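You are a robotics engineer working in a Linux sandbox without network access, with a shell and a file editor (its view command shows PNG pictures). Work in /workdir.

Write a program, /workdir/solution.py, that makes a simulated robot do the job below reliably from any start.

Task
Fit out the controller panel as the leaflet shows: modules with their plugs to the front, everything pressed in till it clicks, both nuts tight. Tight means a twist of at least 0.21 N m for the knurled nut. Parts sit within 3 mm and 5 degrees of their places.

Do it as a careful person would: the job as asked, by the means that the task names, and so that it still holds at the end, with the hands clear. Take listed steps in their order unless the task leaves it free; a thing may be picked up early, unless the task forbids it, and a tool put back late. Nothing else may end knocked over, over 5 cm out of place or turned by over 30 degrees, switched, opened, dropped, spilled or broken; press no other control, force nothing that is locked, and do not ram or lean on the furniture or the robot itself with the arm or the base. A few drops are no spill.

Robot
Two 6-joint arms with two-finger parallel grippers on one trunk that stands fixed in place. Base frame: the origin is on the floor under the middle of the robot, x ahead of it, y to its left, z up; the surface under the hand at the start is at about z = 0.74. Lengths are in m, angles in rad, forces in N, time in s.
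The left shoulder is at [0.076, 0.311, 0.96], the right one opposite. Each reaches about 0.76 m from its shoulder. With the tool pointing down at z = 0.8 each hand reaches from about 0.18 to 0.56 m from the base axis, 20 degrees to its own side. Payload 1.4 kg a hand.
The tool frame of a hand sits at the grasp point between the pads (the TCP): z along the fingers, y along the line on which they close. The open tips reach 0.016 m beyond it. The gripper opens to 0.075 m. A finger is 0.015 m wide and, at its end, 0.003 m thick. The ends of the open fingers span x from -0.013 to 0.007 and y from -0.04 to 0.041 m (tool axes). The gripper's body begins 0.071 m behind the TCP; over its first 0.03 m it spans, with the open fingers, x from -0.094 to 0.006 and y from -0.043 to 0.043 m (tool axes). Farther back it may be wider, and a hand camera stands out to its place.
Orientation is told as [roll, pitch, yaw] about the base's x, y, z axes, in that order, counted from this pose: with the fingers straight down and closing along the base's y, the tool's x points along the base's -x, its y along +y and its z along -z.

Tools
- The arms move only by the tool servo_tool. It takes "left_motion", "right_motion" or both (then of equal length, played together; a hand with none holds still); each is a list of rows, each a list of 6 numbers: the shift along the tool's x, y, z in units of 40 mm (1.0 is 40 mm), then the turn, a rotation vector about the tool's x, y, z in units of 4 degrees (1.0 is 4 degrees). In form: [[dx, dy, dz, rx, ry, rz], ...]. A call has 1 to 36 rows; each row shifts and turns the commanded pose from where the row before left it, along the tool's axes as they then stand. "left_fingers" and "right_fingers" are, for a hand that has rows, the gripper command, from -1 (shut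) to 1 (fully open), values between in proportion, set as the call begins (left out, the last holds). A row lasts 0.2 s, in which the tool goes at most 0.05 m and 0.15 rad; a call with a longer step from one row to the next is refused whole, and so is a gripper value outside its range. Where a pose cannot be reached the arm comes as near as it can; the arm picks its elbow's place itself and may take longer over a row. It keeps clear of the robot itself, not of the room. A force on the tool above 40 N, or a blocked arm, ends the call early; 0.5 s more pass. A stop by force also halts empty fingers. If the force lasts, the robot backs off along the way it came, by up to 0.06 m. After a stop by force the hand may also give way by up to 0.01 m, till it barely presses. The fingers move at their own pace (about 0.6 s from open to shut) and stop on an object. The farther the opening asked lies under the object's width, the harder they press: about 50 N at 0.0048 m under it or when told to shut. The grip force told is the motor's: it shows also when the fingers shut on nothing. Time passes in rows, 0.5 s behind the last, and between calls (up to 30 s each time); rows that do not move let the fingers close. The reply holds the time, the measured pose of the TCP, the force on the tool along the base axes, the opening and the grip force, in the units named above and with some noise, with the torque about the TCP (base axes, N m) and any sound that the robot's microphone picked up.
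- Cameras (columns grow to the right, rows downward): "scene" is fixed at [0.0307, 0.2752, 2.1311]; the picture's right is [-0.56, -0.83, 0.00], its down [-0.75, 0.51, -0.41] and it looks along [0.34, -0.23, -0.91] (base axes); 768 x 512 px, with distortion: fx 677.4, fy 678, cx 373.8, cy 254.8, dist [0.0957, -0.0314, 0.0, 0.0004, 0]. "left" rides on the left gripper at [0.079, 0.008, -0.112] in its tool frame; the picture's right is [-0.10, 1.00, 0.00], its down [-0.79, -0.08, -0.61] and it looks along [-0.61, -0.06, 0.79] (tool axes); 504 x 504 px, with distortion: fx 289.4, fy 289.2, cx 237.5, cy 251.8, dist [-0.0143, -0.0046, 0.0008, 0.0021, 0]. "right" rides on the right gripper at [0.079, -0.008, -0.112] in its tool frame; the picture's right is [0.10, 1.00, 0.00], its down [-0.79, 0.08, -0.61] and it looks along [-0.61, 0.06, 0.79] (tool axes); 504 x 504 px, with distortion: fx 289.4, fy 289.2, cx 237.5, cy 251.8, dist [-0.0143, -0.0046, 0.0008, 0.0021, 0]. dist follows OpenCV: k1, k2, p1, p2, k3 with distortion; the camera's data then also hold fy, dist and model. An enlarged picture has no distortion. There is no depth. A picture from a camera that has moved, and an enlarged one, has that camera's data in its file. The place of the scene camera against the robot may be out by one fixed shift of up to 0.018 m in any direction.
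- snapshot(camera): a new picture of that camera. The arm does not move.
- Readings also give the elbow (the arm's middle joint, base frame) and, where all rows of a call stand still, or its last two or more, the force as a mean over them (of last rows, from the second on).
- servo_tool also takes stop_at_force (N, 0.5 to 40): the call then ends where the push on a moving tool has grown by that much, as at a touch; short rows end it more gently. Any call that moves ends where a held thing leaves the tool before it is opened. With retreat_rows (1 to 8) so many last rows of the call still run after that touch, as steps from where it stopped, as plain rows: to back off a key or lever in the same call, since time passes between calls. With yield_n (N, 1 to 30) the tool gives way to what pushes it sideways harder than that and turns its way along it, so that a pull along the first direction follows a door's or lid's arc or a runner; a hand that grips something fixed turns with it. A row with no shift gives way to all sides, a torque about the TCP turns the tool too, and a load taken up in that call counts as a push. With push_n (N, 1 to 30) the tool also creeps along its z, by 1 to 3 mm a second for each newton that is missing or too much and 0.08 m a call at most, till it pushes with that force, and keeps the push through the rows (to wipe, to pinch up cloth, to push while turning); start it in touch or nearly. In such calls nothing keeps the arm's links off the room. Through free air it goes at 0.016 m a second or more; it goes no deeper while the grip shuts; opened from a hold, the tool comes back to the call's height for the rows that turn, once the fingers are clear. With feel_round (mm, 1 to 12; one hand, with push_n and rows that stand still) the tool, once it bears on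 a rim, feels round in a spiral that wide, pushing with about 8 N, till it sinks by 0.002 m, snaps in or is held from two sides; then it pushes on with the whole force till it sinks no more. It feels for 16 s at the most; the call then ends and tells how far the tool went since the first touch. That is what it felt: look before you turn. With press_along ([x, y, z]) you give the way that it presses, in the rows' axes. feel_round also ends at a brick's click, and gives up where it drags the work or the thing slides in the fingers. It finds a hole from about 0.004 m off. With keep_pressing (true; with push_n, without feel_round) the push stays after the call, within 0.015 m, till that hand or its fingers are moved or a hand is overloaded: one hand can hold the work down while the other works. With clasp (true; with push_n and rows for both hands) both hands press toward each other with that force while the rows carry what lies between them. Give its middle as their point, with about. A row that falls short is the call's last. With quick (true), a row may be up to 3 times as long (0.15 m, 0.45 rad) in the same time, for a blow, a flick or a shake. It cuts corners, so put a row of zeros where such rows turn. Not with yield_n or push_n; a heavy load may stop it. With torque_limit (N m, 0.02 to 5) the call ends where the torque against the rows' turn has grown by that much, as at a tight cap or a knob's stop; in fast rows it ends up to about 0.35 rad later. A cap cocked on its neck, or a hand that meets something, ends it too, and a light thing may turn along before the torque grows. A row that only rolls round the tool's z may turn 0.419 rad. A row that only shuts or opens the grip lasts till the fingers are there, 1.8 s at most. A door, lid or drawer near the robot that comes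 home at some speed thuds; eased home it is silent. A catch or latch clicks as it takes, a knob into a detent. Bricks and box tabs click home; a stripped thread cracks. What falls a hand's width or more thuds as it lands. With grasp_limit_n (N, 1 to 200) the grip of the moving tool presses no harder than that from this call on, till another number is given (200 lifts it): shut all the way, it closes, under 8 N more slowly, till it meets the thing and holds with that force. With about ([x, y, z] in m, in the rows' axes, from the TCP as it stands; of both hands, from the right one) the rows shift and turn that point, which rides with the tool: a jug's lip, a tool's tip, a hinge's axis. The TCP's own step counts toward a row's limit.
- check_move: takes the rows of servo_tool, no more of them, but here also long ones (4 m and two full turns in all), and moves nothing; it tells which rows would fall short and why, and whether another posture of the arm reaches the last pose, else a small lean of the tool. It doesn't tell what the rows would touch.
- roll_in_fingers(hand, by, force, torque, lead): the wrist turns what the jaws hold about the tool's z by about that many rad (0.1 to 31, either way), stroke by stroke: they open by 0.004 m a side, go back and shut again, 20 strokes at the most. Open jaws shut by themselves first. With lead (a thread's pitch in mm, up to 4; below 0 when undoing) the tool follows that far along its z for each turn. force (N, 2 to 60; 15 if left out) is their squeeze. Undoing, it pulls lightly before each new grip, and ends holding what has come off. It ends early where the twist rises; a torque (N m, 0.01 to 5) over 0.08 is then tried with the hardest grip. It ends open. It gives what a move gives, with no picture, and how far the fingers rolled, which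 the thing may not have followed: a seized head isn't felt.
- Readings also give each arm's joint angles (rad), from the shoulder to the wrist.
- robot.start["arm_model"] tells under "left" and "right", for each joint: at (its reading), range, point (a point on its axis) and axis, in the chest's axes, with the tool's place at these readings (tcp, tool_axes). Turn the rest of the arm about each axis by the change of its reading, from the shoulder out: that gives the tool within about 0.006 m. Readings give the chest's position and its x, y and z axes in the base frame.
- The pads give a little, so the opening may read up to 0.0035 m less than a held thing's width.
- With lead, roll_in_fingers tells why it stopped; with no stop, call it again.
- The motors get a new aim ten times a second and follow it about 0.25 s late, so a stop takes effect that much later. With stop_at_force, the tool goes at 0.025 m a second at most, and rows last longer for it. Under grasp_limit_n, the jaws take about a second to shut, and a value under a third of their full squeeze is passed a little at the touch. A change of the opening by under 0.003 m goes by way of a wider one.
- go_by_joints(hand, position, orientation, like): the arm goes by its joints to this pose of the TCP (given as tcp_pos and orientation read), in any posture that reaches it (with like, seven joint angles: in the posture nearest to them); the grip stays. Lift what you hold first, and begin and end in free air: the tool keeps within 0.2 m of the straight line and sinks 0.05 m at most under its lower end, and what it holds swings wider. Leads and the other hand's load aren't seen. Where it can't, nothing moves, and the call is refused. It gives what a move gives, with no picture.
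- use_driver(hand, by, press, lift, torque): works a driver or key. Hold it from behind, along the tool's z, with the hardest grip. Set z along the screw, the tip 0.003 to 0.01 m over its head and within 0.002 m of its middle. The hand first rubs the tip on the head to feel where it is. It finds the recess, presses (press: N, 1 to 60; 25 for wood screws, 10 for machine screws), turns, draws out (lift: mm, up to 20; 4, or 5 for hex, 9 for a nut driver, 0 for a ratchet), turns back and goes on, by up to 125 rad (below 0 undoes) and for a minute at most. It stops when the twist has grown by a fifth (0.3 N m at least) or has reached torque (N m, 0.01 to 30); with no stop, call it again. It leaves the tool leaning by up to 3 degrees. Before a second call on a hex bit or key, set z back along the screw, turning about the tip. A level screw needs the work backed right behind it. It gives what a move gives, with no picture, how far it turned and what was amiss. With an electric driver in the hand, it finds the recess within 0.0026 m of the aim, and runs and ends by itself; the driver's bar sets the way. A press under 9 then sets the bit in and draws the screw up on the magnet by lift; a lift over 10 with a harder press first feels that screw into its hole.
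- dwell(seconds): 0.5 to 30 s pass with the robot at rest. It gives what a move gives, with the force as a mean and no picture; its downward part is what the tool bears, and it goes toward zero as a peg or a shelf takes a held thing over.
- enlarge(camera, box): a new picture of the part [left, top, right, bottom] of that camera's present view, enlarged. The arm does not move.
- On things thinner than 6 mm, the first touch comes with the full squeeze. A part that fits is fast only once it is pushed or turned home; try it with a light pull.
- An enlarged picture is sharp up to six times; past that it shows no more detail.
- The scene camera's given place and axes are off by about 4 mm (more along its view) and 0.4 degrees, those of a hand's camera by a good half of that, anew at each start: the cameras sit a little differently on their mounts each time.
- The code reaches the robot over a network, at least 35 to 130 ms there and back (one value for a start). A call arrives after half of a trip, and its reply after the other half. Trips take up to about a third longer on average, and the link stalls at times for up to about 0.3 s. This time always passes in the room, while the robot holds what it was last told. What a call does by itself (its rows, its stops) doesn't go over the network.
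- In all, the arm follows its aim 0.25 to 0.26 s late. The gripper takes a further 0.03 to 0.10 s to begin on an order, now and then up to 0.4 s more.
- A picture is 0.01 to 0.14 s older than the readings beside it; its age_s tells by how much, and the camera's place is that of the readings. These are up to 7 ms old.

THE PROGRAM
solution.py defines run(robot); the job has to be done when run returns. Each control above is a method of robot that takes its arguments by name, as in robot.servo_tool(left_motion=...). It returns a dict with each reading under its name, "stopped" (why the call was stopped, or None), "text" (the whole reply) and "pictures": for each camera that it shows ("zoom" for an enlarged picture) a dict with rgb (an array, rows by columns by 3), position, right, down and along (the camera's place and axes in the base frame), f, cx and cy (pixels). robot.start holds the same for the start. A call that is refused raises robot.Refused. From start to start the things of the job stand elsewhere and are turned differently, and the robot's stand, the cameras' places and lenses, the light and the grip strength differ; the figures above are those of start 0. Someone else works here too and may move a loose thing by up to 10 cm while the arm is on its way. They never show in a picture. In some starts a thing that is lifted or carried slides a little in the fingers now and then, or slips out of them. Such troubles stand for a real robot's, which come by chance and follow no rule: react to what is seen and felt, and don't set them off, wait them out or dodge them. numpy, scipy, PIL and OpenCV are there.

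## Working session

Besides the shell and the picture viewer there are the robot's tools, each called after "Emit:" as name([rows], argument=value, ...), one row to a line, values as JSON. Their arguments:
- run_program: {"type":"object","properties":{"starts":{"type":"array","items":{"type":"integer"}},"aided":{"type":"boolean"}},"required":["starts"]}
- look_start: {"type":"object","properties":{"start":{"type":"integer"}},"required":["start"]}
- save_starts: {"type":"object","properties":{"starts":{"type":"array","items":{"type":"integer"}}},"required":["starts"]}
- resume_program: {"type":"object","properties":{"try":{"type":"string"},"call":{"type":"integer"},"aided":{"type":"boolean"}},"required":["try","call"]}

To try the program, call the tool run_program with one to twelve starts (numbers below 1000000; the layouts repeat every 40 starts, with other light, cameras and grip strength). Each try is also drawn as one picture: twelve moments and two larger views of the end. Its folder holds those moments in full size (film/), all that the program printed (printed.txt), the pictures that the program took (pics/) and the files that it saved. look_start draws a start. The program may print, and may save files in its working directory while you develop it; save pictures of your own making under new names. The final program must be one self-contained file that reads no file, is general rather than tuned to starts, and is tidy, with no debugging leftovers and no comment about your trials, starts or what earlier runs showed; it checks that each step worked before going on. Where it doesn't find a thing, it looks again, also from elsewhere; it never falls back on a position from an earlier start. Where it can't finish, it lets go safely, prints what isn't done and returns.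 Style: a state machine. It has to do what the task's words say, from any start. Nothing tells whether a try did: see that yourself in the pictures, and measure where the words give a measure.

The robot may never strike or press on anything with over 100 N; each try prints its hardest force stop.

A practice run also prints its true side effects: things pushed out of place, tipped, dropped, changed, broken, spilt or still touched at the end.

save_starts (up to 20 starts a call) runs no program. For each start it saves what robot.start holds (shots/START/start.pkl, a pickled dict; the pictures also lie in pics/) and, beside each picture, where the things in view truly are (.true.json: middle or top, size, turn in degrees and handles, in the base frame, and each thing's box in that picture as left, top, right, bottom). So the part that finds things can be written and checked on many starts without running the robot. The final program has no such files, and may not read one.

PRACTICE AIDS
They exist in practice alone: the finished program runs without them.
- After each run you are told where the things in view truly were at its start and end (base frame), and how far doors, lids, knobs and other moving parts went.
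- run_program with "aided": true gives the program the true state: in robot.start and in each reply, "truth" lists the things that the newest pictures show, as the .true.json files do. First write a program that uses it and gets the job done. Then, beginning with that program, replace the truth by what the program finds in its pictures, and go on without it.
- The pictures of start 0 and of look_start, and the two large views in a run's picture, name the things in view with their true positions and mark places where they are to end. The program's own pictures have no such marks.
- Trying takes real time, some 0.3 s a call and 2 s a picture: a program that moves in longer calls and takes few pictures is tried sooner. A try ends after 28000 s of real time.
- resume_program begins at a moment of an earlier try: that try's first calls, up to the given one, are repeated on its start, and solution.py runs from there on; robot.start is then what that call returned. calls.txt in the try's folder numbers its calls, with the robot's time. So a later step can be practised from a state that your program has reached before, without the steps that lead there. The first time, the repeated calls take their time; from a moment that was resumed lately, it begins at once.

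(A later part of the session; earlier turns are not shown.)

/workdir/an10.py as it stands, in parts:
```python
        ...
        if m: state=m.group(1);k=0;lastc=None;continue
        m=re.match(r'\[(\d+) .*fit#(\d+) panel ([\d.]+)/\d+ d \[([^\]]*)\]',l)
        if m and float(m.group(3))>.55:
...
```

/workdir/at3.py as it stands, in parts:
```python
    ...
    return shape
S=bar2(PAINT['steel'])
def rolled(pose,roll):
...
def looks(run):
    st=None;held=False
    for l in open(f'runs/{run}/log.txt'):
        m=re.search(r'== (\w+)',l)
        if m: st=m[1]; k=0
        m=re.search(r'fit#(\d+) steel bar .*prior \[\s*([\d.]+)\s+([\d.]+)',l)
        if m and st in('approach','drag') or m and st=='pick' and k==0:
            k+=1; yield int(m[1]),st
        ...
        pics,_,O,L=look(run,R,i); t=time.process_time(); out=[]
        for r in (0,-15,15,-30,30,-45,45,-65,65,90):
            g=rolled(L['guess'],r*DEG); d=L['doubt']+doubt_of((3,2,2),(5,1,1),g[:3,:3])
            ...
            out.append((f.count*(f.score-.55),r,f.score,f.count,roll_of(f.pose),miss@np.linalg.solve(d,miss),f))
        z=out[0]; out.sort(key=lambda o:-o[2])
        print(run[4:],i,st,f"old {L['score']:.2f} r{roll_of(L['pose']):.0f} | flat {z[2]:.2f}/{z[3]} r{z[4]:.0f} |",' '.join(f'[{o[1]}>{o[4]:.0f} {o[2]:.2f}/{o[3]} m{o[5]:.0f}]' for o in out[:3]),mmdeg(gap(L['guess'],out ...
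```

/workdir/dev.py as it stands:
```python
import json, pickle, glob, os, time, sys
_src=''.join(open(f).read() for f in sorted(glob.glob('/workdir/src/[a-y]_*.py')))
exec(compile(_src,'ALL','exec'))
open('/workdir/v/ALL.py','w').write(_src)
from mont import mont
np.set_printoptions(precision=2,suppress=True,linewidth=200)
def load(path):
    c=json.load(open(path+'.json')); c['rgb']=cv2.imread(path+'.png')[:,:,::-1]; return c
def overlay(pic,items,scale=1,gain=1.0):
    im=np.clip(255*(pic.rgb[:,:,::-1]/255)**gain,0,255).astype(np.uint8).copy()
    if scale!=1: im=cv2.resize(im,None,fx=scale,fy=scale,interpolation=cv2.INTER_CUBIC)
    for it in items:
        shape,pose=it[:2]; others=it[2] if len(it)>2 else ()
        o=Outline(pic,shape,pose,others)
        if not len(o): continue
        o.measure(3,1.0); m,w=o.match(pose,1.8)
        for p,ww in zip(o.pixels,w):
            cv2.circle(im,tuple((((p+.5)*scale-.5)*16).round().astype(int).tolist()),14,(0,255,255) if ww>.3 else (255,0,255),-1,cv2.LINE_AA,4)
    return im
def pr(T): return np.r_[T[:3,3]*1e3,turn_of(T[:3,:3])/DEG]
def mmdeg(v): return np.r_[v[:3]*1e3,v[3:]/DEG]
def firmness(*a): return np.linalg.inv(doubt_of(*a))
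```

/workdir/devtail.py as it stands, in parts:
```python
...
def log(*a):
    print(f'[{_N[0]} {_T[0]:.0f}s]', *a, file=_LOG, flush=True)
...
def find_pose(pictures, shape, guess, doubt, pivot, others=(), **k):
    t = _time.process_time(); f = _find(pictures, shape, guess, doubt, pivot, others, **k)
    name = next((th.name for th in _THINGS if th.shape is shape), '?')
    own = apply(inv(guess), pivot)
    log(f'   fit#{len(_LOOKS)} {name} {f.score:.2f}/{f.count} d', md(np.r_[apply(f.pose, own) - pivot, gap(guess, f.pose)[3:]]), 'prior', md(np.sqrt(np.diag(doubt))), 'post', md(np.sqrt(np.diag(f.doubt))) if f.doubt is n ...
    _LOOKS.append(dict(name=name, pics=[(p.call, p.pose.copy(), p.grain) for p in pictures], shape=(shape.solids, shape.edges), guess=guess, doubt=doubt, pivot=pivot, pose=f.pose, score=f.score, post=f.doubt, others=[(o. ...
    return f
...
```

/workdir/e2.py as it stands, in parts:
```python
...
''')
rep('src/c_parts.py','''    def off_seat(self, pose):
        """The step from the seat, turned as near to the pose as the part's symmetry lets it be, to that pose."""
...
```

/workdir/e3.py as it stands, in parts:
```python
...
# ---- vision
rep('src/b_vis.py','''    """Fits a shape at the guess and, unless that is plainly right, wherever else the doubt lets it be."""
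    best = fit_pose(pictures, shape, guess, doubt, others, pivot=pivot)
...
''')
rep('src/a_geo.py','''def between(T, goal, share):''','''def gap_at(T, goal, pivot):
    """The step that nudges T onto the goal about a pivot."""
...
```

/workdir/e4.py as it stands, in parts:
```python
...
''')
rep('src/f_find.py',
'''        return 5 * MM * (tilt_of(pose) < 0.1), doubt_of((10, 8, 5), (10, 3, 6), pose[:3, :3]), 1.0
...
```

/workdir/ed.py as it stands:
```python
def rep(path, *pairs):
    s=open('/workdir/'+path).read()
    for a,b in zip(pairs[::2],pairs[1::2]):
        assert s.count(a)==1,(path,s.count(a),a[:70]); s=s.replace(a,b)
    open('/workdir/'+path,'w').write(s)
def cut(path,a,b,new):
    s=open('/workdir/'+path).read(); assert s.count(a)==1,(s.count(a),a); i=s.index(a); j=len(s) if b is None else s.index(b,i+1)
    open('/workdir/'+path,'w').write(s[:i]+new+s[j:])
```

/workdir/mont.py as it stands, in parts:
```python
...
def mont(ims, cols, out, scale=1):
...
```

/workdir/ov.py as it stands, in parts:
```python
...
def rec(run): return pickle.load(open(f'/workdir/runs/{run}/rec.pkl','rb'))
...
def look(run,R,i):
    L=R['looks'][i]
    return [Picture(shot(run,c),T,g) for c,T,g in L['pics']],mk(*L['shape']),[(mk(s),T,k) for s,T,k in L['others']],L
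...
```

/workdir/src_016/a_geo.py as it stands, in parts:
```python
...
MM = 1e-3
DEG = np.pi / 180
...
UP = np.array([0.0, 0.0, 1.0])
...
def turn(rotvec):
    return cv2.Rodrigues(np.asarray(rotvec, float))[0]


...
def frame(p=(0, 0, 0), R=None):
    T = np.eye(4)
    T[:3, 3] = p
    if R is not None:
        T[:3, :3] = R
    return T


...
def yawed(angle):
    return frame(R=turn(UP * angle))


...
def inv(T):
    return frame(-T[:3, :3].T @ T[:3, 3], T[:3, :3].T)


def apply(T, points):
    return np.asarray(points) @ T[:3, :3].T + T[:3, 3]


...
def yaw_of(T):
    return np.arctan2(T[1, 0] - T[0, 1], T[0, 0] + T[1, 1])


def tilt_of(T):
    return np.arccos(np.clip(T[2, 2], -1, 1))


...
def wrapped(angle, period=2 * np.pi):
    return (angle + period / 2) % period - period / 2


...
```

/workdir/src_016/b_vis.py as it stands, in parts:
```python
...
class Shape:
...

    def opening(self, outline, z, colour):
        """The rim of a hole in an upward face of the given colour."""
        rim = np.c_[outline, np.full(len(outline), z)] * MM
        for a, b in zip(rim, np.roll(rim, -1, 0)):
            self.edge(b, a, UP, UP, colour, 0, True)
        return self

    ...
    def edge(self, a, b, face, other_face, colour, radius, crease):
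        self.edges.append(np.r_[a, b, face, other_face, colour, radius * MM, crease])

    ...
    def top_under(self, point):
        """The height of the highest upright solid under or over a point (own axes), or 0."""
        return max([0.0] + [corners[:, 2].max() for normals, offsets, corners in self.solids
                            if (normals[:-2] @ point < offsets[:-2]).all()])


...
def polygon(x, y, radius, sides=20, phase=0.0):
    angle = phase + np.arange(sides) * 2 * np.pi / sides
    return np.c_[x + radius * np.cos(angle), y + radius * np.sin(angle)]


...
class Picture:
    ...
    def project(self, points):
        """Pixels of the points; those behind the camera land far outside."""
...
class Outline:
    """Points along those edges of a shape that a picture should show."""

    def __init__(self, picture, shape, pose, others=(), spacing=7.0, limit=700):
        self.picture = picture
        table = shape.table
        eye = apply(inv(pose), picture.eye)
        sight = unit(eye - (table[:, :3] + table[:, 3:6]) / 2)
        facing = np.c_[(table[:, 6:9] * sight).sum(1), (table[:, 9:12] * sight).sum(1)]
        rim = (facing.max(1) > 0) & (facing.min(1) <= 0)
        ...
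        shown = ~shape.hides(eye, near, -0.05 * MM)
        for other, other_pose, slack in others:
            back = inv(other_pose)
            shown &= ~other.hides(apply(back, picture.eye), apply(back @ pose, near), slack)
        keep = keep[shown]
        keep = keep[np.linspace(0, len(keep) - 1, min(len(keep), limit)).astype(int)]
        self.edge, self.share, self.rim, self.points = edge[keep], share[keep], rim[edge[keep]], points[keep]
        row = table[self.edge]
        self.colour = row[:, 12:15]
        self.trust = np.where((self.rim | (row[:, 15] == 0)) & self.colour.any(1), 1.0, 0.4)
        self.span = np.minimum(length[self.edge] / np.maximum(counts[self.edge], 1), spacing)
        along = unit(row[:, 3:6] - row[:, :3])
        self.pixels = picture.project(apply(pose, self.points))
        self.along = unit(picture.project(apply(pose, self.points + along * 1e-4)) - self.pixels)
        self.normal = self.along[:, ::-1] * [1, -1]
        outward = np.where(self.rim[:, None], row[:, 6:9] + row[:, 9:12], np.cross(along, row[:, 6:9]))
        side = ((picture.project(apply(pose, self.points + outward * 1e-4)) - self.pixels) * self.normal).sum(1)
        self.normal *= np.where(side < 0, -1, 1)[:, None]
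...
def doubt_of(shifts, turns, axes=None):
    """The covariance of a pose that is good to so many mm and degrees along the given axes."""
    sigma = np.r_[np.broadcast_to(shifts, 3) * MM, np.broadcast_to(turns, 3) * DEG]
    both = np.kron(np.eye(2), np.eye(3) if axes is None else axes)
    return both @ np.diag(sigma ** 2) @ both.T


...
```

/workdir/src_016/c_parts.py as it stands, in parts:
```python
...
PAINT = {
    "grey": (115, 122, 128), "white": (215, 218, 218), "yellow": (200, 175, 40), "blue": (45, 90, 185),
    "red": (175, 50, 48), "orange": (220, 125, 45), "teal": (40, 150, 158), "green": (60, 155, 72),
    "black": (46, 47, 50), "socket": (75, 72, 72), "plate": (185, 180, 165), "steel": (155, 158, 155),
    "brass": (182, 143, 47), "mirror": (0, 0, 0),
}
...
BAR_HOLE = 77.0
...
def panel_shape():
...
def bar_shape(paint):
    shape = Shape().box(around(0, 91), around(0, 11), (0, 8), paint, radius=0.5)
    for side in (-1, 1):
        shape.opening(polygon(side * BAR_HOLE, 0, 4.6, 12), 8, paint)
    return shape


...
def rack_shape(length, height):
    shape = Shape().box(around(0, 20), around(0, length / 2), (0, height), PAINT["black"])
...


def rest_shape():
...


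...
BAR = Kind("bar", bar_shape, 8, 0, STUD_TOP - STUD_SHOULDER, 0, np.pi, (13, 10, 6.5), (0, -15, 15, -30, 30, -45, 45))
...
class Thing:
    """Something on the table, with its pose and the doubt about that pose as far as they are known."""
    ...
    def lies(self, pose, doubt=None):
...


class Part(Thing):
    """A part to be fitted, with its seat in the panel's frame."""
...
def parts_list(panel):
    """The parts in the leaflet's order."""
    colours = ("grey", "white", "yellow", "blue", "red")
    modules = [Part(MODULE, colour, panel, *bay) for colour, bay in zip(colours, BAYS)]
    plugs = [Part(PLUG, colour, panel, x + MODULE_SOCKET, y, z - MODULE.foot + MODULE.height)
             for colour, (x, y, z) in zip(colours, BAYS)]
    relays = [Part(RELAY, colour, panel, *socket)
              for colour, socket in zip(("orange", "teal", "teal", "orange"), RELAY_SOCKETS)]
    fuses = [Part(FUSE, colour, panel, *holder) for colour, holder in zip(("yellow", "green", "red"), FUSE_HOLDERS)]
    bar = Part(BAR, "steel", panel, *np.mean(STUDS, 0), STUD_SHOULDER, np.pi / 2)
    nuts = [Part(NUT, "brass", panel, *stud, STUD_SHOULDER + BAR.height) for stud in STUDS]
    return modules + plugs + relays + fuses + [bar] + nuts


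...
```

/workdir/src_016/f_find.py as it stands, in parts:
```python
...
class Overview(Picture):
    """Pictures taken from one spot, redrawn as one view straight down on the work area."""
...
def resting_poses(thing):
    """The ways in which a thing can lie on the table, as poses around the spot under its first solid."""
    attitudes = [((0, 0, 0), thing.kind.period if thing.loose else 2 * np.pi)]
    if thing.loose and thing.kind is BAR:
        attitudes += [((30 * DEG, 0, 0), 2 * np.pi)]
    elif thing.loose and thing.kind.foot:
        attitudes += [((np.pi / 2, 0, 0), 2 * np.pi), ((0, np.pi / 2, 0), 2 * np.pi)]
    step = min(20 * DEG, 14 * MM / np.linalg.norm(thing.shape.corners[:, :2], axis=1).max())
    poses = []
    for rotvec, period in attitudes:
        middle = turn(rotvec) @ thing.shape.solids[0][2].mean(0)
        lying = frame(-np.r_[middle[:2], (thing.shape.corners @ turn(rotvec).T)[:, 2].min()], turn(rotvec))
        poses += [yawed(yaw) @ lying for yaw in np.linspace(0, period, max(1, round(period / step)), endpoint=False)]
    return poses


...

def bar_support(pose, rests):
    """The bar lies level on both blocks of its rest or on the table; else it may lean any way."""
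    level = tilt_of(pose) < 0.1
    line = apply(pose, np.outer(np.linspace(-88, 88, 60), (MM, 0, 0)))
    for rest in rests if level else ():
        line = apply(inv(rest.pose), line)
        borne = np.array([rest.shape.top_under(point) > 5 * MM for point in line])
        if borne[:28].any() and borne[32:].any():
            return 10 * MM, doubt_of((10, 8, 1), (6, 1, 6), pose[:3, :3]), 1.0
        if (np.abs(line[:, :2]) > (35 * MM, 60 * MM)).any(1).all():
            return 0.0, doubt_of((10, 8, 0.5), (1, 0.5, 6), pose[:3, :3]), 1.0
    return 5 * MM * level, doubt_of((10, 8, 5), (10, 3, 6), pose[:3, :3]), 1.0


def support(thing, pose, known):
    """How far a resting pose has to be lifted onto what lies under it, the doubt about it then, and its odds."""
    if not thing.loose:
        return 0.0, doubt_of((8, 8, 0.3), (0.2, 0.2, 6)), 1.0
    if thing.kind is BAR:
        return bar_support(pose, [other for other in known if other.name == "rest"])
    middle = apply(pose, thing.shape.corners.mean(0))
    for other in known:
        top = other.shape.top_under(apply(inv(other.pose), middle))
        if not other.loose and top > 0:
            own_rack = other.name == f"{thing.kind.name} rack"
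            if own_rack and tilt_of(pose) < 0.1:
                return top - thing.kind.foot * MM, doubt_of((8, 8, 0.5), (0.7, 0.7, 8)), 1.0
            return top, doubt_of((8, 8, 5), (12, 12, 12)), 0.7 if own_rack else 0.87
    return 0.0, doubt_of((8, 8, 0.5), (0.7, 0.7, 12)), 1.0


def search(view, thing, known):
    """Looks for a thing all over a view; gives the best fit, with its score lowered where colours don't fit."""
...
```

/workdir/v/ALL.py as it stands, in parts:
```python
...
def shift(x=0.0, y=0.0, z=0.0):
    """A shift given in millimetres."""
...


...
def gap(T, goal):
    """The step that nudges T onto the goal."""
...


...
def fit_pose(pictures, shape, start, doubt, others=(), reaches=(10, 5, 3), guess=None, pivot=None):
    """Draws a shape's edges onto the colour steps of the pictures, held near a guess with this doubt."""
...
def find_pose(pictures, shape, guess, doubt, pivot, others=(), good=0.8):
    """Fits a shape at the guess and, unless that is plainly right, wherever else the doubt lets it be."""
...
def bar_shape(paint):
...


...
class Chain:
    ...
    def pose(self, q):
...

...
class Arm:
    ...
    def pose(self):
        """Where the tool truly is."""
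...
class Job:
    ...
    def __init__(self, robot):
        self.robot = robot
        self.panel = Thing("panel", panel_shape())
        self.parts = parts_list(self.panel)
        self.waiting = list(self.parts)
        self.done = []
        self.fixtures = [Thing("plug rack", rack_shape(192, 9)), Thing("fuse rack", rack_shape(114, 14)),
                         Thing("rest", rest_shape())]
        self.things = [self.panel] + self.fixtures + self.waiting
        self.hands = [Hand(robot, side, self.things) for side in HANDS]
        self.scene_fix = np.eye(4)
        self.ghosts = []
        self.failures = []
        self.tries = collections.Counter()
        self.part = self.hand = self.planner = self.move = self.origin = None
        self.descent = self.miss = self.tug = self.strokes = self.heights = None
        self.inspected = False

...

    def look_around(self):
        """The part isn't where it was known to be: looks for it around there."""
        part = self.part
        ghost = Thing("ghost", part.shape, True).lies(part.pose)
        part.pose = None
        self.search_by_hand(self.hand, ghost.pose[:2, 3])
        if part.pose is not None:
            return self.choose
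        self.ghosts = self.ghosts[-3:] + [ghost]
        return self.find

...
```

```bash
cd /workdir; cat ed.py; cat sv2.py; python - <<'E'
from ed import *
rep('src/c_parts.py','''        shape.opening(polygon(side * BAR_HOLE, 0, 4.6, 12), 8, paint)
    return shape''','''        rim = polygon(side * BAR_HOLE, 0, 4.6, 12)
        shape.opening(rim, 8, paint).opening(rim[::-1], 0, paint, -UP)
    return shape''')
rep('src/a_geo.py','''    def opening(self, outline, z, colour):
        """The rim of a hole in an upward face of the given colour."""''','''    def opening(self, outline, z, colour, face=UP):
        """The rim of a hole in a level face of the given colour."""''',
'''self.edge(b, a, UP, UP, colour, 0, True)''','''self.edge(b, a, face, face, colour, 0, True)''') if 'def opening' in open('src/a_geo.py').read() else rep('src/b_vis.py','''    def opening(self, outline, z, colour):
        """The rim of a hole in an upward face of the given colour."""''','''    def opening(self, outline, z, colour, face=UP):
        """The rim of a hole in a level face of the given colour."""''',
'''self.edge(b, a, UP, UP, colour, 0, True)''','''self.edge(b, a, face, face, colour, 0, True)''')
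rep('src/f_find.py','''attitudes += [((30 * DEG, 0, 0), 2 * np.pi)]''','''attitudes += [((31 * DEG, 0, 0), 2 * np.pi), ((np.pi / 2, 0, 0), np.pi)]''')
cut('src/f_find.py','def bar_support','def support','''def bar_support(pose, rests):
    """The bar lies on the table, flat or on edge, or on both blocks of its rest or on one, or it leans on them."""
    axes, tilt = yawed(yaw_of(pose))[:3, :3], tilt_of(pose)
    line = apply(pose, np.outer(np.linspace(-88, 88, 60), (MM, 0, 0)))
    near = not rests
    for rest in rests:
        line = apply(inv(rest.pose), line)
        borne = np.array([rest.shape.top_under(point) > 5 * MM for point in line])
        if borne[:28].any() and borne[32:].any() and tilt < 0.1:
            return 10 * MM, doubt_of((10, 8, 1), (3, 1, 6), axes), 1.0
        near = (np.abs(line[:, :2]) < (35 * MM, 60 * MM)).all(1).any()
    if 0.1 < tilt < 1.2:
        return 0.0, doubt_of((10, 8, 1), (2, 1, 6), axes), 1.0 if near else 0.8
    if tilt < 0.1 and near:
        return 5 * MM, doubt_of((10, 8, 5), (2, 3, 6), axes), 1.0
    return 0.0, doubt_of((10, 8, 0.5), (1, 0.5, 6), axes), 1.0


''')
E
cat > at4.py <<'E'
"""replays the look_around searches for the bar"""
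from ov import *
import re
def roll_of(T): return np.degrees(np.arctan2(T[2,1],T[2,2]))
def known_of(run):
    l=next(l for l in open(f'runs/{run}/log.txt') if 'panel [' in l); out=[]
    panel=Thing('panel',panel_shape()); things=[panel,Thing("plug rack", rack_shape(192, 9)), Thing("fuse rack", rack_shape(114, 14)),Thing("rest", rest_shape())]+parts_list(panel)
    for th,txt in zip(things,l.split('|')):
        m=re.search(r'\[([-\d. ]+)\]\s*$',txt)
        if m: v=np.array(m[1].split(),float); th.lies(frame(v[:3]*MM,turn(v[3:]*DEG)))
    return things
_fp=fit_pose; ALL=[]
import dev
def fp(*a,**k):
    f=_fp(*a,**k); ALL.append(f); return f
dev.fit_pose=fp
ims=[]
for run in sys.argv[1:]:
    R=rec(run); st=None; things=known_of(run); bar=things[21]; known=[t for t in things if t is not bar and t.pose is not None]
    for l in open(f'runs/{run}/log.txt'):
        m=re.search(r'== (\w+) (.*)',l)
        if m: st=(m[1],m[2].strip())
        m=re.search(r'fit#(\d+) panel',l)
        if m and st==('look_around','steel bar'):
            pics,S,O,L=look(run,R,int(m[1])); p=pics[0]
            if L['score']>.55: p.pose=L['guess']@inv(L['pose'])@p.pose
            V=Overview([p]); ALL.clear(); f=search(V,bar,known)
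            by={}
            for g in ALL:
                k=int(round(abs(wrapped(roll_of(g.pose),180))/30)); by[k]=max(by.get(k,(0,)),(round(g.score,2),g.count,round(roll_of(g.pose))))
            print(run[4:],p.call,f'{f.score:.2f}',None if f.pose is None else (apply(f.pose,(0,0,4*MM))*1e3).round(0),None if f.pose is None else f'yaw {np.degrees(yaw_of(f.pose)):.0f} r{roll_of(f.pose):.0f} p{np.degrees(f.pose[2,0]):.0f}',[(float(a),b,c) for a,b,c in (by[k] for k in sorted(by))])
            if f.pose is not None:
                c=p.project(f.pose[:3,3]).astype(int); im=overlay(p,[(bar.shape,f.pose)],2,.75); x,y=np.clip(c*2-150,0,1008-300); im=im[y:y+300,x:x+300].copy(); cv2.putText(im,f'{run[9:]} c{p.call} r{roll_of(f.pose):.0f}',(5,20),0,.6,(255,255,255),2); ims.append(im)
mont(ims[:20],5,'v/a.png',.75)
E
python at4.py 016_start10 016_start17 016_start18 016_start19 016_start4 016_start1
```

```text
def rep(path, *pairs):
    s=open('/workdir/'+path).read()
    for a,b in zip(pairs[::2],pairs[1::2]):
        assert s.count(a)==1,(path,s.count(a),a[:70]); s=s.replace(a,b)
    open('/workdir/'+path,'w').write(s)
def cut(path,a,b,new):
    s=open('/workdir/'+path).read(); assert s.count(a)==1,(s.count(a),a); i=s.index(a); j=len(s) if b is None else s.index(b,i+1)
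    open('/workdir/'+path,'w').write(s[:i]+new+s[j:])
"""survey against truth, on a run's first scene tiles"""
from sv import *
for run in sys.argv[1:]:
    n=int(run.split('start')[1]);j,view,sc=survey(run);sh=j.panel.pose[:3,3]-[.574,.030,.74]
    print(run,' '.join(f'{t.name.split()[0][:3]}{t.name.split()[-1][0]}:{s*100:.0f}' for t,s in sc.items()))
    o=''
    for t in j.things[1:]:
        if t.pose is None: o+=f' MISSING {t.name};'
        elif not t.loose or 'bar' in t.name: o+=f' {t.name} {((apply(t.pose,[0,0,.004])-sh)*1e3).round()} y{yaw_of(t.pose)/DEG:.0f} t{tilt_of(t.pose)/DEG:.0f};'
    print('    ',o)Traceback (most recent call last):
  File "/workdir/at4.py", line 31, in <module>
    print(run[4:],p.call,f'{f.score:.2f}',None if f.pose is None else (apply(f.pose,(0,0,4*MM))*1e3).round(0),None if f.pose is None else f'yaw {np.degrees(yaw_of(f.pose)):.0f} r{roll_of(f.pose):.0f} p{np.degrees(f.pose[2,0]):.0f}',[(float(a),b,c) for a,b,c in (by[k] for k in sorted(by))])
                  ^^^^^^
AttributeError: 'Picture' object has no attribute 'call'
```

View /workdir/v/a.png

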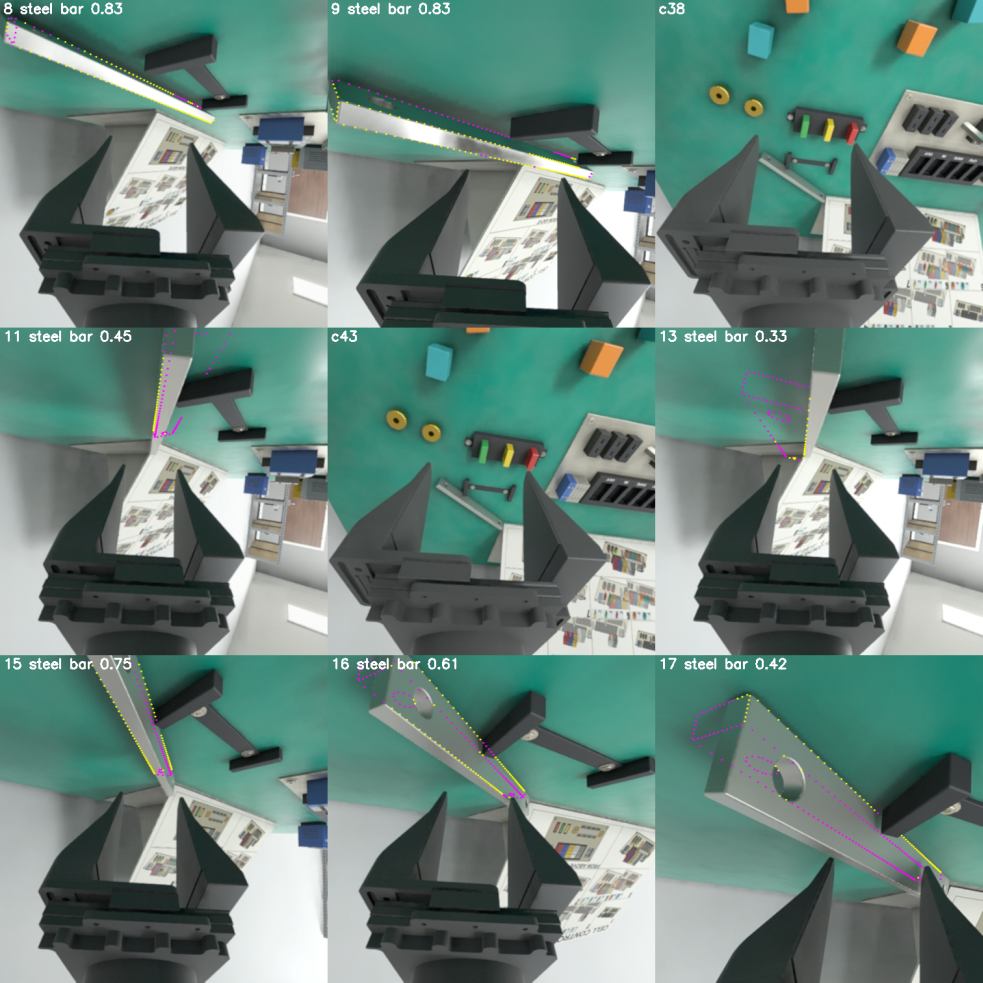

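```bash
cd /workdir; sed -i "s/p=pics\[0\]$/p=pics[0]; p.call=L['pics'][0][0]/" at4.py; python at4.py 016_start10 016_start17 016_start18 016_start19 016_start4 016_start1
```

```text
start10 38 0.77 [ 695. -252.  751.] yaw 53 r90 p-0 [(0.63, 136, 3), (0.53, 129, 30), (0.77, 134, 90)]
start10 43 0.77 [ 695. -252.  751.] yaw 53 r90 p-0 [(0.62, 133, 3), (0.51, 129, 30), (0.77, 132, 90)]
start10 48 0.79 [ 695. -252.  751.] yaw 53 r90 p-0 [(0.6, 136, 3), (0.52, 129, 30), (0.79, 132, 90)]
start10 58 0.77 [ 695. -252.  751.] yaw 53 r90 p-0 [(0.58, 132, 3), (0.53, 129, 31), (0.77, 131, 90)]
start10 63 0.77 [ 695. -252.  751.] yaw 53 r91 p-0 [(0.62, 136, 3), (0.52, 129, 30), (0.77, 131, 91)]
start10 75 0.77 [ 680. -274.  751.] yaw 43 r91 p0 [(0.39, 133, 0), (0.48, 127, 32), (0.77, 133, 91)]
start10 85 0.81 [ 682. -276.  751.] yaw 43 r91 p0 [(0.49, 136, -2), (0.52, 125, 34), (0.81, 132, 91)]
start10 92 0.82 [ 681. -275.  751.] yaw 43 r91 p-0 [(0.48, 136, -2), (0.5, 126, 33), (0.82, 131, 91)]
start10 102 0.81 [ 682. -276.  751.] yaw 43 r91 p0 [(0.49, 136, -2), (0.52, 124, 34), (0.81, 132, 91)]
start17 55 0.62 [ 655. -330.  749.] yaw 41 r-2 p-1 [(0.62, 137, -2), (0.49, 107, 32), (0.59, 131, 91)]
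start17 63 0.65 [ 659. -327.  751.] yaw 41 r92 p-0 [(0.61, 138, -2), (0.52, 126, 24), (0.65, 132, 92)]
start18 44 0.66 [ 687. -290.  748.] yaw 23 r-1 p-1 [(0.66, 137, -1), (0.65, 129, 26), (0.3, 130, 90)]
start19 43 0.61 [ 706. -214.  747.] yaw 71 r-1 p1 [(0.61, 142, -1), (0.3, 141, 31), (0.4, 145, 90)]
start4 41 0.69 [ 689. -257.  744.] yaw 81 r-0 p0 [(0.69, 131, 0), (0.47, 109, 31), (0.3, 137, 90)]
start4 56 0.83 [ 696. -260.  744.] yaw 74 r-1 p-0 [(0.83, 131, -1), (0.43, 134, 31), (0.62, 133, 89)]
start4 71 0.80 [ 666. -292.  744.] yaw 14 r-3 p3 [(0.8, 138, -3), (0.63, 128, 29), (0.25, 120, 90)]
start1 31 0.80 [ 726. -210.  750.] yaw 53 r-1 p-1 [(0.8, 139, -1), (0.58, 138, 32), (0.55, 136, 91)]
```

View /workdir/v/a.png

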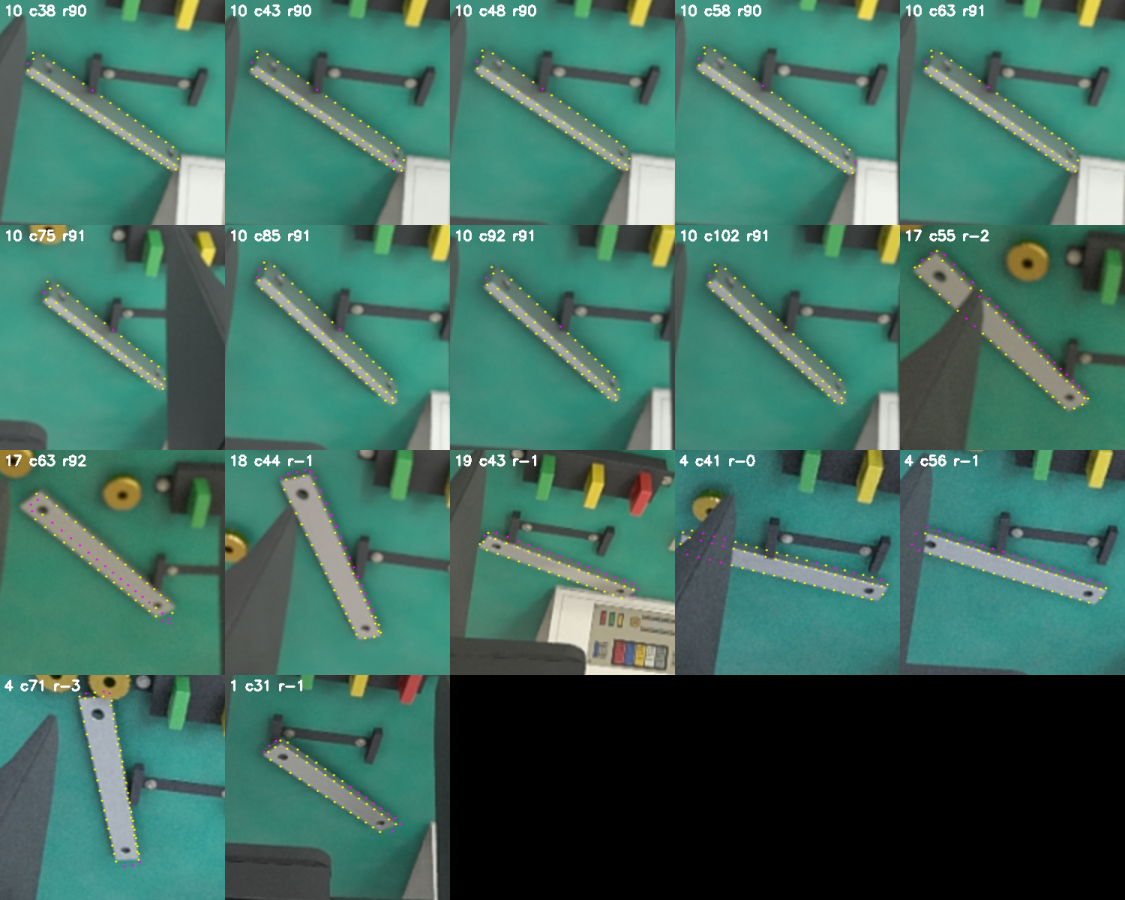

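```bash
cd /workdir; python - <<'E'
from ed import *
rep('src/b_vis.py','''        self.colour = row[:, 12:15]
''','''        upright = np.maximum(row[:, 6:9] @ pose[2, :3], row[:, 9:12] @ pose[2, :3]) < 0.6
        self.colour = row[:, 12:15] * ~(upright & (row[:, 12:15] == PAINT["tin"]).all(1))[:, None]
''','''    """Points along those edges of a shape that a picture should show."""''','''    """Points along those edges of a shape that a picture should show. Upright faces of tin mirror the mat."""''')
rep('src/c_parts.py','''"brass": (182, 143, 47), "mirror"''','''"tin": (156, 158, 155), "brass": (182, 143, 47), "mirror"''','(0, 8), paint, radius=0.5)','(0, 8), paint)','Part(BAR, "steel"','Part(BAR, "tin"')
E
sed -i "s/('look_around','steel bar')/('look_around','steel bar')/" at4.py; python at4.py 016_start10 016_start17 016_start18 016_start19 016_start4 016_start1 | sed -n '1p;6p;9,30p'
```

```text
start10 38 0.80 [ 695. -252.  751.] yaw 53 r89 p-0 [(0.41, 136, 1), (0.66, 128, 30), (0.8, 131, 89)]
start10 75 0.84 [ 680. -274.  751.] yaw 43 r89 p-0 [(0.6, 144, -4), (0.65, 127, 33), (0.84, 133, 89)]
start10 102 0.88 [ 682. -275.  751.] yaw 43 r89 p0 [(0.63, 137, -2), (0.66, 127, 34), (0.88, 132, 89)]
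start17 55 0.78 [ 653. -330.  751.] yaw 41 r-3 p-2 [(0.78, 137, -3), (0.62, 107, 31), (0.51, 131, 90)]
start17 63 0.81 [ 651. -330.  752.] yaw 41 r-3 p-1 [(0.81, 138, -3), (0.62, 107, 31), (0.55, 132, 90)]
start18 44 0.82 [ 686. -290.  748.] yaw 23 r-1 p-1 [(0.82, 137, -1), (0.69, 139, 32), (0.4, 130, 90)]
start19 43 0.70 [ 703. -214.  749.] yaw 70 r-1 p-0 [(0.7, 142, -1), (0.34, 144, 30), (0.27, 30, 90)]
start4 41 0.66 [ 686. -257.  746.] yaw 79 r-2 p-1 [(0.66, 132, -2), (0.48, 113, 31), (0.33, 137, 90)]
start4 56 0.84 [ 696. -260.  744.] yaw 74 r-1 p-0 [(0.84, 130, -1), (0.46, 134, 30), (0.44, 134, 90)]
start4 71 0.74 [ 662. -292.  749.] yaw 14 r0 p2 [(0.74, 139, 0), (0.63, 132, 29), (0.31, 120, 90)]
start1 31 0.80 [ 726. -210.  749.] yaw 53 r-1 p-1 [(0.8, 137, -1), (0.41, 137, 31), (0.49, 135, 90)]
```

```bash
cd /workdir; cat sv.py; sed -i "s/^S=bar2(PAINT\['steel'\])/S=bar_shape(PAINT['tin'])/; s/out.sort(key=lambda o:-o\[2\])/out.sort(key=lambda o:-o[0])/; s/for r in (0,-15,15,-30,30,-45,45,-65,65,90)/for r in (0,-31,31,90)/; s/(5,1,1)/(2,1,1)/; s/out\[:3\]/out[:2]/" at3.py; (python at3.py 016_start10 016_start17 016_start18 > v/o1.txt &  python at3.py 016_start19 016_start4 016_start1 016_start12 016_start11 > v/o2.txt; wait); cat v/o1.txt v/o2.txt | sed 's/| flat[^|]*|//; s/start//; s/approach/a/'
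```

```text
"""sv.py RUN... : overview with found things for a run's first scene view"""
from ov import *
def tiles(run):
    R=rec(run);out=[]
    for i,(n,k,r) in enumerate(R['rec']):
        if k.get('camera')=='scene': out.append(Picture(shot(run,i+1)))
        elif out: break
    return out
def survey(run):
    view=Overview(tiles(run))
    class Rb: pass
    r=Rb();r.start=pickle.load(open('shots/0/start.pkl','rb'));j=Job(r);j.scene_view=lambda:view
    scores={};_s=search
    def s2(v,t,k):
        f=_s(v,t,k);scores[t]=f.score;return f
    import dev;dev.search=s2;j.survey();dev.search=_s
    return j,view,scores
if __name__=='__main__':
    ims=[]
    for run in sys.argv[1:]:
        j,view,sc=survey(run)
        print(run,' '.join(f'{t.name.split()[0][:3]}{t.name.split()[-1][0]}:{s:.2f}' for t,s in sc.items()))
        for t in j.things:
            if t.pose is not None and ('bar' in t.name or 'nut' in t.name): print('   ',t.name,pr(t.pose).round(),round(tilt_of(t.pose)/DEG))
        ims.append(overlay(view,[(t.shape,t.pose) for t in j.things if t.pose is not None],gain=.7)[100:800,130:1450])
    mont(ims,1,'v/a.png',1 if len(ims)<3 else .7)
10 8 a old 0.83 r32  [31>31 0.84/110 m0] [0>3 0.72/163 m2] [-0. -1.  1.]
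10 9 pick old 0.83 r33  [31>34 0.90/177 m4] [0>-6 0.73/179 m10] [ 4.  0. -1.]
10 11 a old 0.45 r17  [90>91 0.84/62 m1] [-31>-31 0.47/89 m2] [ 2. -2.  7.]
10 13 a old 0.33 r8  [90>91 0.85/67 m0] [31>32 0.41/94 m2] [-2.  3.  6.]
10 15 a old 0.75 r5  [90>89 0.84/122 m1] [0>1 0.80/112 m6] [-1.  6.  7.]
10 16 a old 0.61 r4  [90>92 0.87/148 m10] [0>-6 0.62/156 m16] [-16.   6.  25.]
10 17 pick old 0.42 r4  [90>95 0.73/196 m5] [-31>-35 0.64/199 m10] [-2.  3. 14.]
10 19 a old 0.41 r11  [90>88 0.84/63 m1] [0>1 0.39/86 m8] [-2.  5.  9.]
10 21 drag old 0.79 r50  [90>94 0.85/109 m3] [31>33 0.74/119 m3] [ 0. -2.  8.]
10 22 drag old 0.77 r50  [90>91 0.89/113 m1] [31>27 0.74/106 m5] [-0. -1.  3.]
10 23 drag old 0.23 r90  [31>31 0.40/30 m9] [0>-1 0.46/63 m6] [14. 35.  1.]
10 25 a old 0.76 r12  [90>89 0.93/127 m1] [31>39 0.79/130 m10] [-1.  4. 10.]
10 26 a old 0.74 r11  [31>36 0.82/128 m8] [0>2 0.77/122 m9] [-3.  3.  8.]
10 27 pick old 0.54 r11  [90>87 0.64/172 m19] [31>23 0.55/160 m22] [-13.   9.  30.]
17 8 a old 0.98 r32  [0>5 0.62/126 m9] [31>32 0.63/83 m1] [  6.  -3. -10.]
17 9 drag old 0.98 r31  [31>32 0.95/77 m5] [0>5 0.78/114 m8] [-6. -0.  3.]
17 10 a old 0.91 r30  [31>31 0.91/102 m2] [0>8 0.68/158 m14] [-2. -0.  3.]
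17 11 pick old 0.89 r28  [31>26 0.87/127 m8] [0>0 0.68/180 m6] [ 3. -4.  1.]
17 12 drag old 0.80 r30  [0>-3 0.91/126 m8] [31>34 0.96/78 m5] [-4.  1. -4.]
17 13 drag old 0.77 r28  [0>-4 0.89/131 m5] [31>30 0.80/132 m1] [1. 0. 6.]
17 14 drag old 0.17 r28  [31>31 0.15/91 m0] [-31>-32 0.16/133 m9] [-0.  0.  8.]
17 16 a old 0.76 r46  [0>2 0.93/128 m1] [31>30 0.93/94 m6] [-2. -1.  0.]
17 17 a old 0.52 r46  [0>0 0.97/84 m6] [31>29 0.63/118 m5] [-10.   4.   9.]
17 19 a old 0.86 r17  [0>-0 1.00/84 m1] [-31>-27 0.75/131 m9] [ 2. -8.  0.]
17 20 pick old 0.71 r17  [0>-1 0.88/184 m0] [31>30 0.64/191 m1] [-0. -2. -0.]
18 8 drag old 0.98 r1  [0>2 0.98/144 m2] [-31>-22 0.79/137 m23] [ 1. -1. -3.]
18 9 drag old 0.95 r0  [0>-2 0.94/139 m2] [31>31 0.80/137 m4] [-2. -1.  0.]
18 10 drag old 0.13 r-1  [90>93 0.67/146 m29] [0>-2 0.20/145 m14] [ 7. -3. 33.]
18 12 a old 0.69 r16  [0>-0 0.92/110 m1] [-31>-27 0.74/81 m14] [ 2.  2. -4.]
18 13 pick old 0.61 r16  [0>-0 0.96/175 m0] [-31>-30 0.61/172 m7] [ 1. -1.  1.]
18 15 a old 0.98 r28  [31>30 0.82/106 m0] [0>-0 0.72/85 m0] [-0. -2.  3.]
18 16 pick old 0.92 r28  [31>30 0.95/138 m0] [0>-1 0.63/137 m0] [-0.  0.  0.]
19 8 a old 0.64 r13  [0>1 0.95/141 m1] [31>24 0.71/153 m11] [ 0. -4. -3.]
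19 9 pick old 0.76 r13  [0>0 0.80/174 m1] [90>90 0.72/149 m13] [-2. -2. -3.]
19 12 a old 0.81 r-2  [0>0 0.85/147 m0] [31>28 0.80/97 m4] [ 5.  1. -1.]
19 13 a old 0.95 r-2  [0>-1 0.87/122 m1] [31>33 0.77/76 m2] [-1.  0. -0.]
19 14 pick old 0.95 r-2  [0>-1 0.92/192 m2] [31>26 0.81/121 m7] [-4. -1.  2.]
19 15 drag old 0.88 r-1  [0>-0 0.81/148 m15] [-31>-27 0.70/143 m20] [ 4. -8.  7.]
19 16 a old 0.77 r-1  [0>-0 0.84/109 m2] [-31>-28 0.65/121 m10] [1. 4. 0.]
19 17 pick old 0.80 r-1  [0>-0 0.87/183 m6] [31>28 0.68/111 m3] [-1. -3. -1.]
19 18 a old 0.68 r-1  [0>1 0.81/136 m5] [31>31 0.68/78 m3] [ 3. -3.  3.]
19 19 pick old 0.81 r-1  [0>1 0.84/209 m0] [31>33 0.77/128 m2] [ 0. -1. -0.]
19 20 a old 0.72 r-1  [0>1 0.81/135 m1] [31>31 0.66/80 m1] [0. 1. 1.]
19 21 pick old 0.82 r-1  [0>0 0.86/192 m1] [31>29 0.81/120 m4] [-1.  1. -1.]
19 22 a old 0.70 r-1  [0>1 0.80/135 m2] [31>31 0.67/80 m0] [0. 5. 1.]
19 23 pick old 0.71 r-1  [0>-0 0.85/185 m3] [31>28 0.80/116 m7] [-1.  3. -2.]
4 8 drag old 0.95 r0  [0>-1 0.86/95 m0] [-31>-26 0.81/95 m11] [-1.  2. -0.]
4 9 drag old 0.85 r0  [0>-1 0.82/44 m1] [-31>-31 0.65/55 m3] [-2.  3. -0.]
4 10 drag old 0.04 r-0  [31>31 0.05/49 m0] [90>90 0.06/75 m0] [-1. -0.  7.]
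4 12 drag old 0.85 r1  [90>89 0.88/91 m17] [0>-0 0.80/116 m1] [-30.   2.   1.]
4 13 drag old 0.98 r0  [0>-2 0.93/122 m2] [-31>-22 0.84/116 m25] [-2. -4.  0.]
4 14 drag old 0.51 r-0  [0>-2 0.85/143 m11] [31>32 0.80/77 m10] [ 3. -6.  1.]
4 16 drag old 0.97 r-0  [0>-2 0.89/143 m1] [-31>-25 0.81/136 m17] [ 0. -3. -1.]
4 17 drag old 0.94 r-0  [0>-2 0.91/135 m2] [-31>-22 0.78/125 m24] [-2. -3.  0.]
4 18 a old 0.22 r-2  [31>30 0.28/93 m4] [90>90 0.29/155 m2] [ 4.  2. 16.]
4 20 a old 0.96 r10  [31>31 0.79/284 m4] [-31>-29 0.81/239 m2] [ 2. -7. 10.]
4 21 pick old 0.97 r10  [0>0 0.99/109 m0] [-31>-30 0.83/101 m3] [-0.  1. -1.]
1 8 a old 0.38 r-2  [31>31 0.56/48 m2] [0>-1 0.48/44 m17] [-1.  5. 11.]
1 10 a old 0.85 r-1  [0>0 0.87/69 m1] [-31>-31 0.62/51 m2] [ 1. -0.  1.]
1 11 pick old 0.94 r-1  [0>-0 0.85/139 m3] [90>90 0.52/120 m4] [-2. -2. -0.]
12 8 a old 0.84 r-5  [0>-4 0.83/125 m3] [-31>-26 0.75/128 m6] [ 3. -2. -1.]
12 9 pick old 0.85 r-4  [0>-2 0.85/187 m2] [-31>-25 0.73/199 m15] [1. 1. 1.]
11 8 a old 0.81 r-2  [0>-3 0.81/163 m2] [-31>-28 0.70/162 m3] [ 0.  2. -0.]
11 9 pick old 0.96 r-2  [0>-2 0.91/193 m2] [-31>-29 0.70/234 m7] [1. 2. 0.]
```

```bash
cd /workdir; cat > at5.py <<'E'
from ov import *
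import re
S=bar_shape(PAINT['tin'])
def flips(): return [frame((0,0,4*MM),turn([r*DEG,0,0]))@shift(z=-4) for r in (0,-28,28,90)]
for d in sorted(glob.glob('runs/01[46]_*')):
    run=d[5:]; st=None; R=None; k=0; n=0
    for l in open(f'{d}/log.txt'):
        m=re.search(r'== (\w+)',l)
        if m: st=m[1]; k=0; prev=None
        m=re.search(r'fit#(\d+) steel bar .*prior \[\s*([\d.]+)\s+([\d.]+)',l)
        if m and st=='pick': prev=int(m[1])
        if m and st=='check':
            R=R or rec(run); pics,_,O,L=look(run,R,int(m[1])); f=find_pose(pics,S,L['guess'],L['doubt'],L['pivot'],O)
            print(run,'check',m[1],f"old {L['score']:.2f} new {f.score:.2f}/{f.count}",mmdeg(gap(L['guess'],f.pose)).round(1))
        if st=='pick' and 'hold vs plan' in l and prev and n<2:
            n+=1; R=R or rec(run); pics,_,O,L=look(run,R,prev)
            f=find_pose(pics,S,L['guess'],L['doubt'],L['pivot'],O)
            fs=[fit_pose(pics,S,f.pose@T,doubt_of(6,3),O,(14,8,4,3),pivot=apply(f.pose,(0,0,4*MM))) for T in flips()]
            print(run,'held',prev,f"old {L['score']:.2f} new {f.score:.2f}/{f.count}",' '.join(f'{g.score:.2f}/{g.count*(g.score-.55):.0f}' for g in fs),l.split('opening')[1].split()[0],mmdeg(gap(L['pose'],f.pose)).round(1))
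E
python at5.py
```

```text
014_start10 held 161 old 0.92 new 0.98/102 0.98/44 0.35/-20 0.40/-15 0.07/-53 21.0 [-0.4 -0.2 -0.1  0.1 -0.   0.1]
014_start10 check 173 old 0.90 new 0.95/164 [-0.5  0.8 -0.2  0.1  0.2  0. ]
014_start12 held 106 old 0.33 new 0.49/175 0.49/-11 0.17/-65 0.27/-54 0.30/-31 21.3 [-0.1 -0.7  1.4 -0.4  0.8 -0.1]
014_start12 check 139 old 0.97 new 0.96/135 [-0.7  1.1 -1.   0.3 -0.4  0.2]
014_start5 held 101 old 0.87 new 0.91/119 0.91/43 0.32/-28 0.28/-33 0.31/-28 21.3 [ 0.3  0.4  0.1  0.1  0.1 -0. ]
014_start5 check 113 old 0.98 new 0.98/87 [ 0.6  0.5 -0.6  0.3  0.9  0.2]
014_start7 held 104 old 0.38 new 0.48/176 0.48/-13 0.27/-48 0.32/-42 0.33/-27 21.2 [-10.3 -10.8   3.6  -1.7   2.1  -0.8]
014_start7 check 122 old 0.95 new 0.94/89 [ 0.1  0.9 -0.4  0.3  0.3 -0.3]
016_start1 held 12 old 0.99 new 1.00/76 1.00/34 0.38/-15 0.20/-29 0.14/-58 21.3 [ 0.3  0.3 -1.  -0.3  0.5  0. ]
016_start1 check 24 old 0.98 new 0.91/142 [-0.1 -0.1 -0.   0.2  0.3 -0.5]
016_start11 held 10 old 0.88 new 0.99/109 0.99/48 0.46/-10 0.42/-14 0.45/-11 21.2 [ 0.2  0.2  0.4  1.   1.  -0.1]
016_start11 check 20 old 0.96 new 0.99/152 [-0.5  0.3 -0.2  0.1  0.2  0.1]
016_start12 held 10 old 0.96 new 0.95/132 0.91/49 0.55/0 0.62/10 0.44/-18 21.4 [ 2.1  1.1 -1.1 -0.1 -0.3 -0.2]
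016_start17 held 21 old 0.89 new 0.87/175 0.87/56 0.50/-10 0.54/-1 0.36/-39 20.9 [-1.3 -1.4  0.5 -0.3  0.1 -0.1]
016_start17 check 31 old 0.97 new 0.93/110 [-0.6 -0.3 -0.9  0.7 -0.3 -0.6]
016_start18 held 14 old 0.89 new 0.85/153 0.87/48 0.52/-4 0.45/-20 0.30/-46 21.5 [-3.2 -3.2  1.2  0.6  0.7  0. ]
016_start18 held 18 old 0.47 new 0.46/153 0.49/-9 0.39/-25 0.90/58 0.24/-35 21.8 [ 9.3  3.4  1.6  0.3 -0.7 -1. ]
016_start18 check 82 old 0.58 new 0.63/134 [ 0.2 -0.1 -1.3 -0.7  1.1  0.5]
016_start4 held 22 old 0.96 new 0.95/124 0.96/51 0.75/28 0.61/11 0.40/-27 20.9 [ 0.3  0.  -0.2 -0.3 -0.1 -0. ]
016_start4 check 34 old 0.97 new 0.95/135 [-0.8 -0.  -0.4  0.3  0.2  0.2]
```

```bash
cd /workdir; python ov.py 014_start12 106 014_start7 104 016_start12 10 s.6 n3; grep -A14 'fit#106 ' runs/014_start12/log.txt | cut -c1-200;  grep -B2 -A8 'fit#104 ' runs/014_start7/log.txt | cut -c1-200
```

```text
[182 290s]    fit#106 steel bar 0.33/172 d [ 0.6  0.7 -0.4 -0.3  0.2  0.4] prior [ 4.8  6.4  8.  12.1  8.9  0.7] post [0.2 0.3 0.1 0.2 0.3 0.2] 0.3s
[182 290s]     opening 21.3 hold vs plan [1.7 0.  3.7 0.  0.  0. ]
[182 290s] == carry steel bar
[182 290s]     right lean 50 to 90 tip [-1.  0. -2.] skew 0 seat dz 8 cost 1.1
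[182 290s] == hover steel bar
[184 294s]    fit#107 steel bar 0.48/66 d [ 0.2  0.9 -0.9 -0.6  0.1  0.3] prior [0.6 2.  2.  2.  0.7 0.7] post [0.4 0.7 0.3 0.2 0.6 0.3] 0.2s
[184 294s]    fit#108 steel bar 0.49/67 d [ 0.2  1.  -1.  -0.6  0.1  0.3] prior [ 0.6  8.   8.  15.   0.7  0.7] post [0.4 0.9 0.3 0.2 0.6 0.3] 0.2s
[184 294s]    fit#109 panel 0.92/552 d [ 1.9  2.7  1.   0.6 -0.2 -0. ] prior [2.8 2.5 2.6 0.4 0.6 0.4] post [0.1 0.2 0.1 0.1 0.1 0.1] 0.1s
[184 294s] == back_off steel bar
[186 298s] == hover steel bar
[188 300s]    fit#110 steel bar 0.57/72 d [ 1.  -1.2 -0.6 -0.6 -0.3  1.7] prior [0.6 2.  2.  2.  0.7 0.7] post [0.5 0.5 0.3 0.2 0.6 0.3] 0.2s
[188 300s]    fit#111 panel 0.92/533 d [ 0.1 -0.2  0.3  0.1  0.  -0.1] prior [1.3 1.2 1.3 0.2 0.3 0.2] post [0.1 0.2 0.1 0.1 0.1 0.1] 0.1s
[190 302s]    fit#112 panel 0.93/663 d [ 0.2  0.   0.3 -0.   0.   0.1] prior [1.  0.9 1.  0.2 0.2 0.2] post [0.1 0.1 0.1 0.1 0.  0. ] 0.1s
[190 302s]    fit#113 steel bar 0.63/98 d [ 0.7  0.7 -0.3  0.3 -0.3  1.3] prior [0.6 1.  1.  1.  0.7 0.7] post [0.4 0.3 0.2 0.1 0.4 0.3] 0.2s
[190 302s] == land steel bar
[179 270s]    fit#102 steel bar 0.92/196 d [ 1.3 -1.2  0.1  0.4 -0.4  0.9] prior [2.5 2.8 1.5 0.6 0.8 0.7] post [0.6 0.2 0.2 0.2 0.4 0.3] 0.0s
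[185 278s]    fit#103 steel bar 0.34/178 d [ 3.5  2.1 -0.9  1.1 -1.6  1.8] prior [2.  2.3 3.  2.3 2.  0.7] post [0.3 0.3 0.1 0.2 0.3 0.3] 0.4s
[185 278s]    fit#104 steel bar 0.38/152 d [12.6 13.2 -2.2  2.1 -2.3  1.6] prior [ 5.3  6.1  8.  11.3  9.8  0.9] post [0.5 0.5 0.1 0.3 0.4 0.3] 0.3s
[185 278s]     opening 21.2 hold vs plan [-2.  0.  0.  0.  0.  0.]
[185 278s] == carry steel bar
[185 278s]     right lean 50 to 90 tip [ 5.  0. -5.] skew 0 seat dz 8 cost 0.7
[185 278s] == hover steel bar
[187 282s]    fit#105 steel bar 0.30/81 d [-0.3 -2.3  2.3  0.4  0.1 -0.5] prior [0.6 2.  2.  2.  0.7 0.7] post [0.5 0.6 0.3 0.2 0.5 0.3] 0.2s
[187 282s]    fit#106 steel bar 0.34/84 d [ 0.2 -4.1  1.6  0.9  0.1  0.4] prior [ 0.6  8.   8.  15.   0.7  0.7] post [0.5 0.6 0.3 0.2 0.6 0.3] 0.2s
[187 282s]    fit#107 panel 0.83/575 d [ 2.1  1.6  2.9  0.6 -0.3  0.1] prior [2.8 2.5 2.4 0.5 0.6 0.5] post [0.1 0.2 0.1 0.1 0.1 0.1] 0.1s
[187 282s] == back_off steel bar
```

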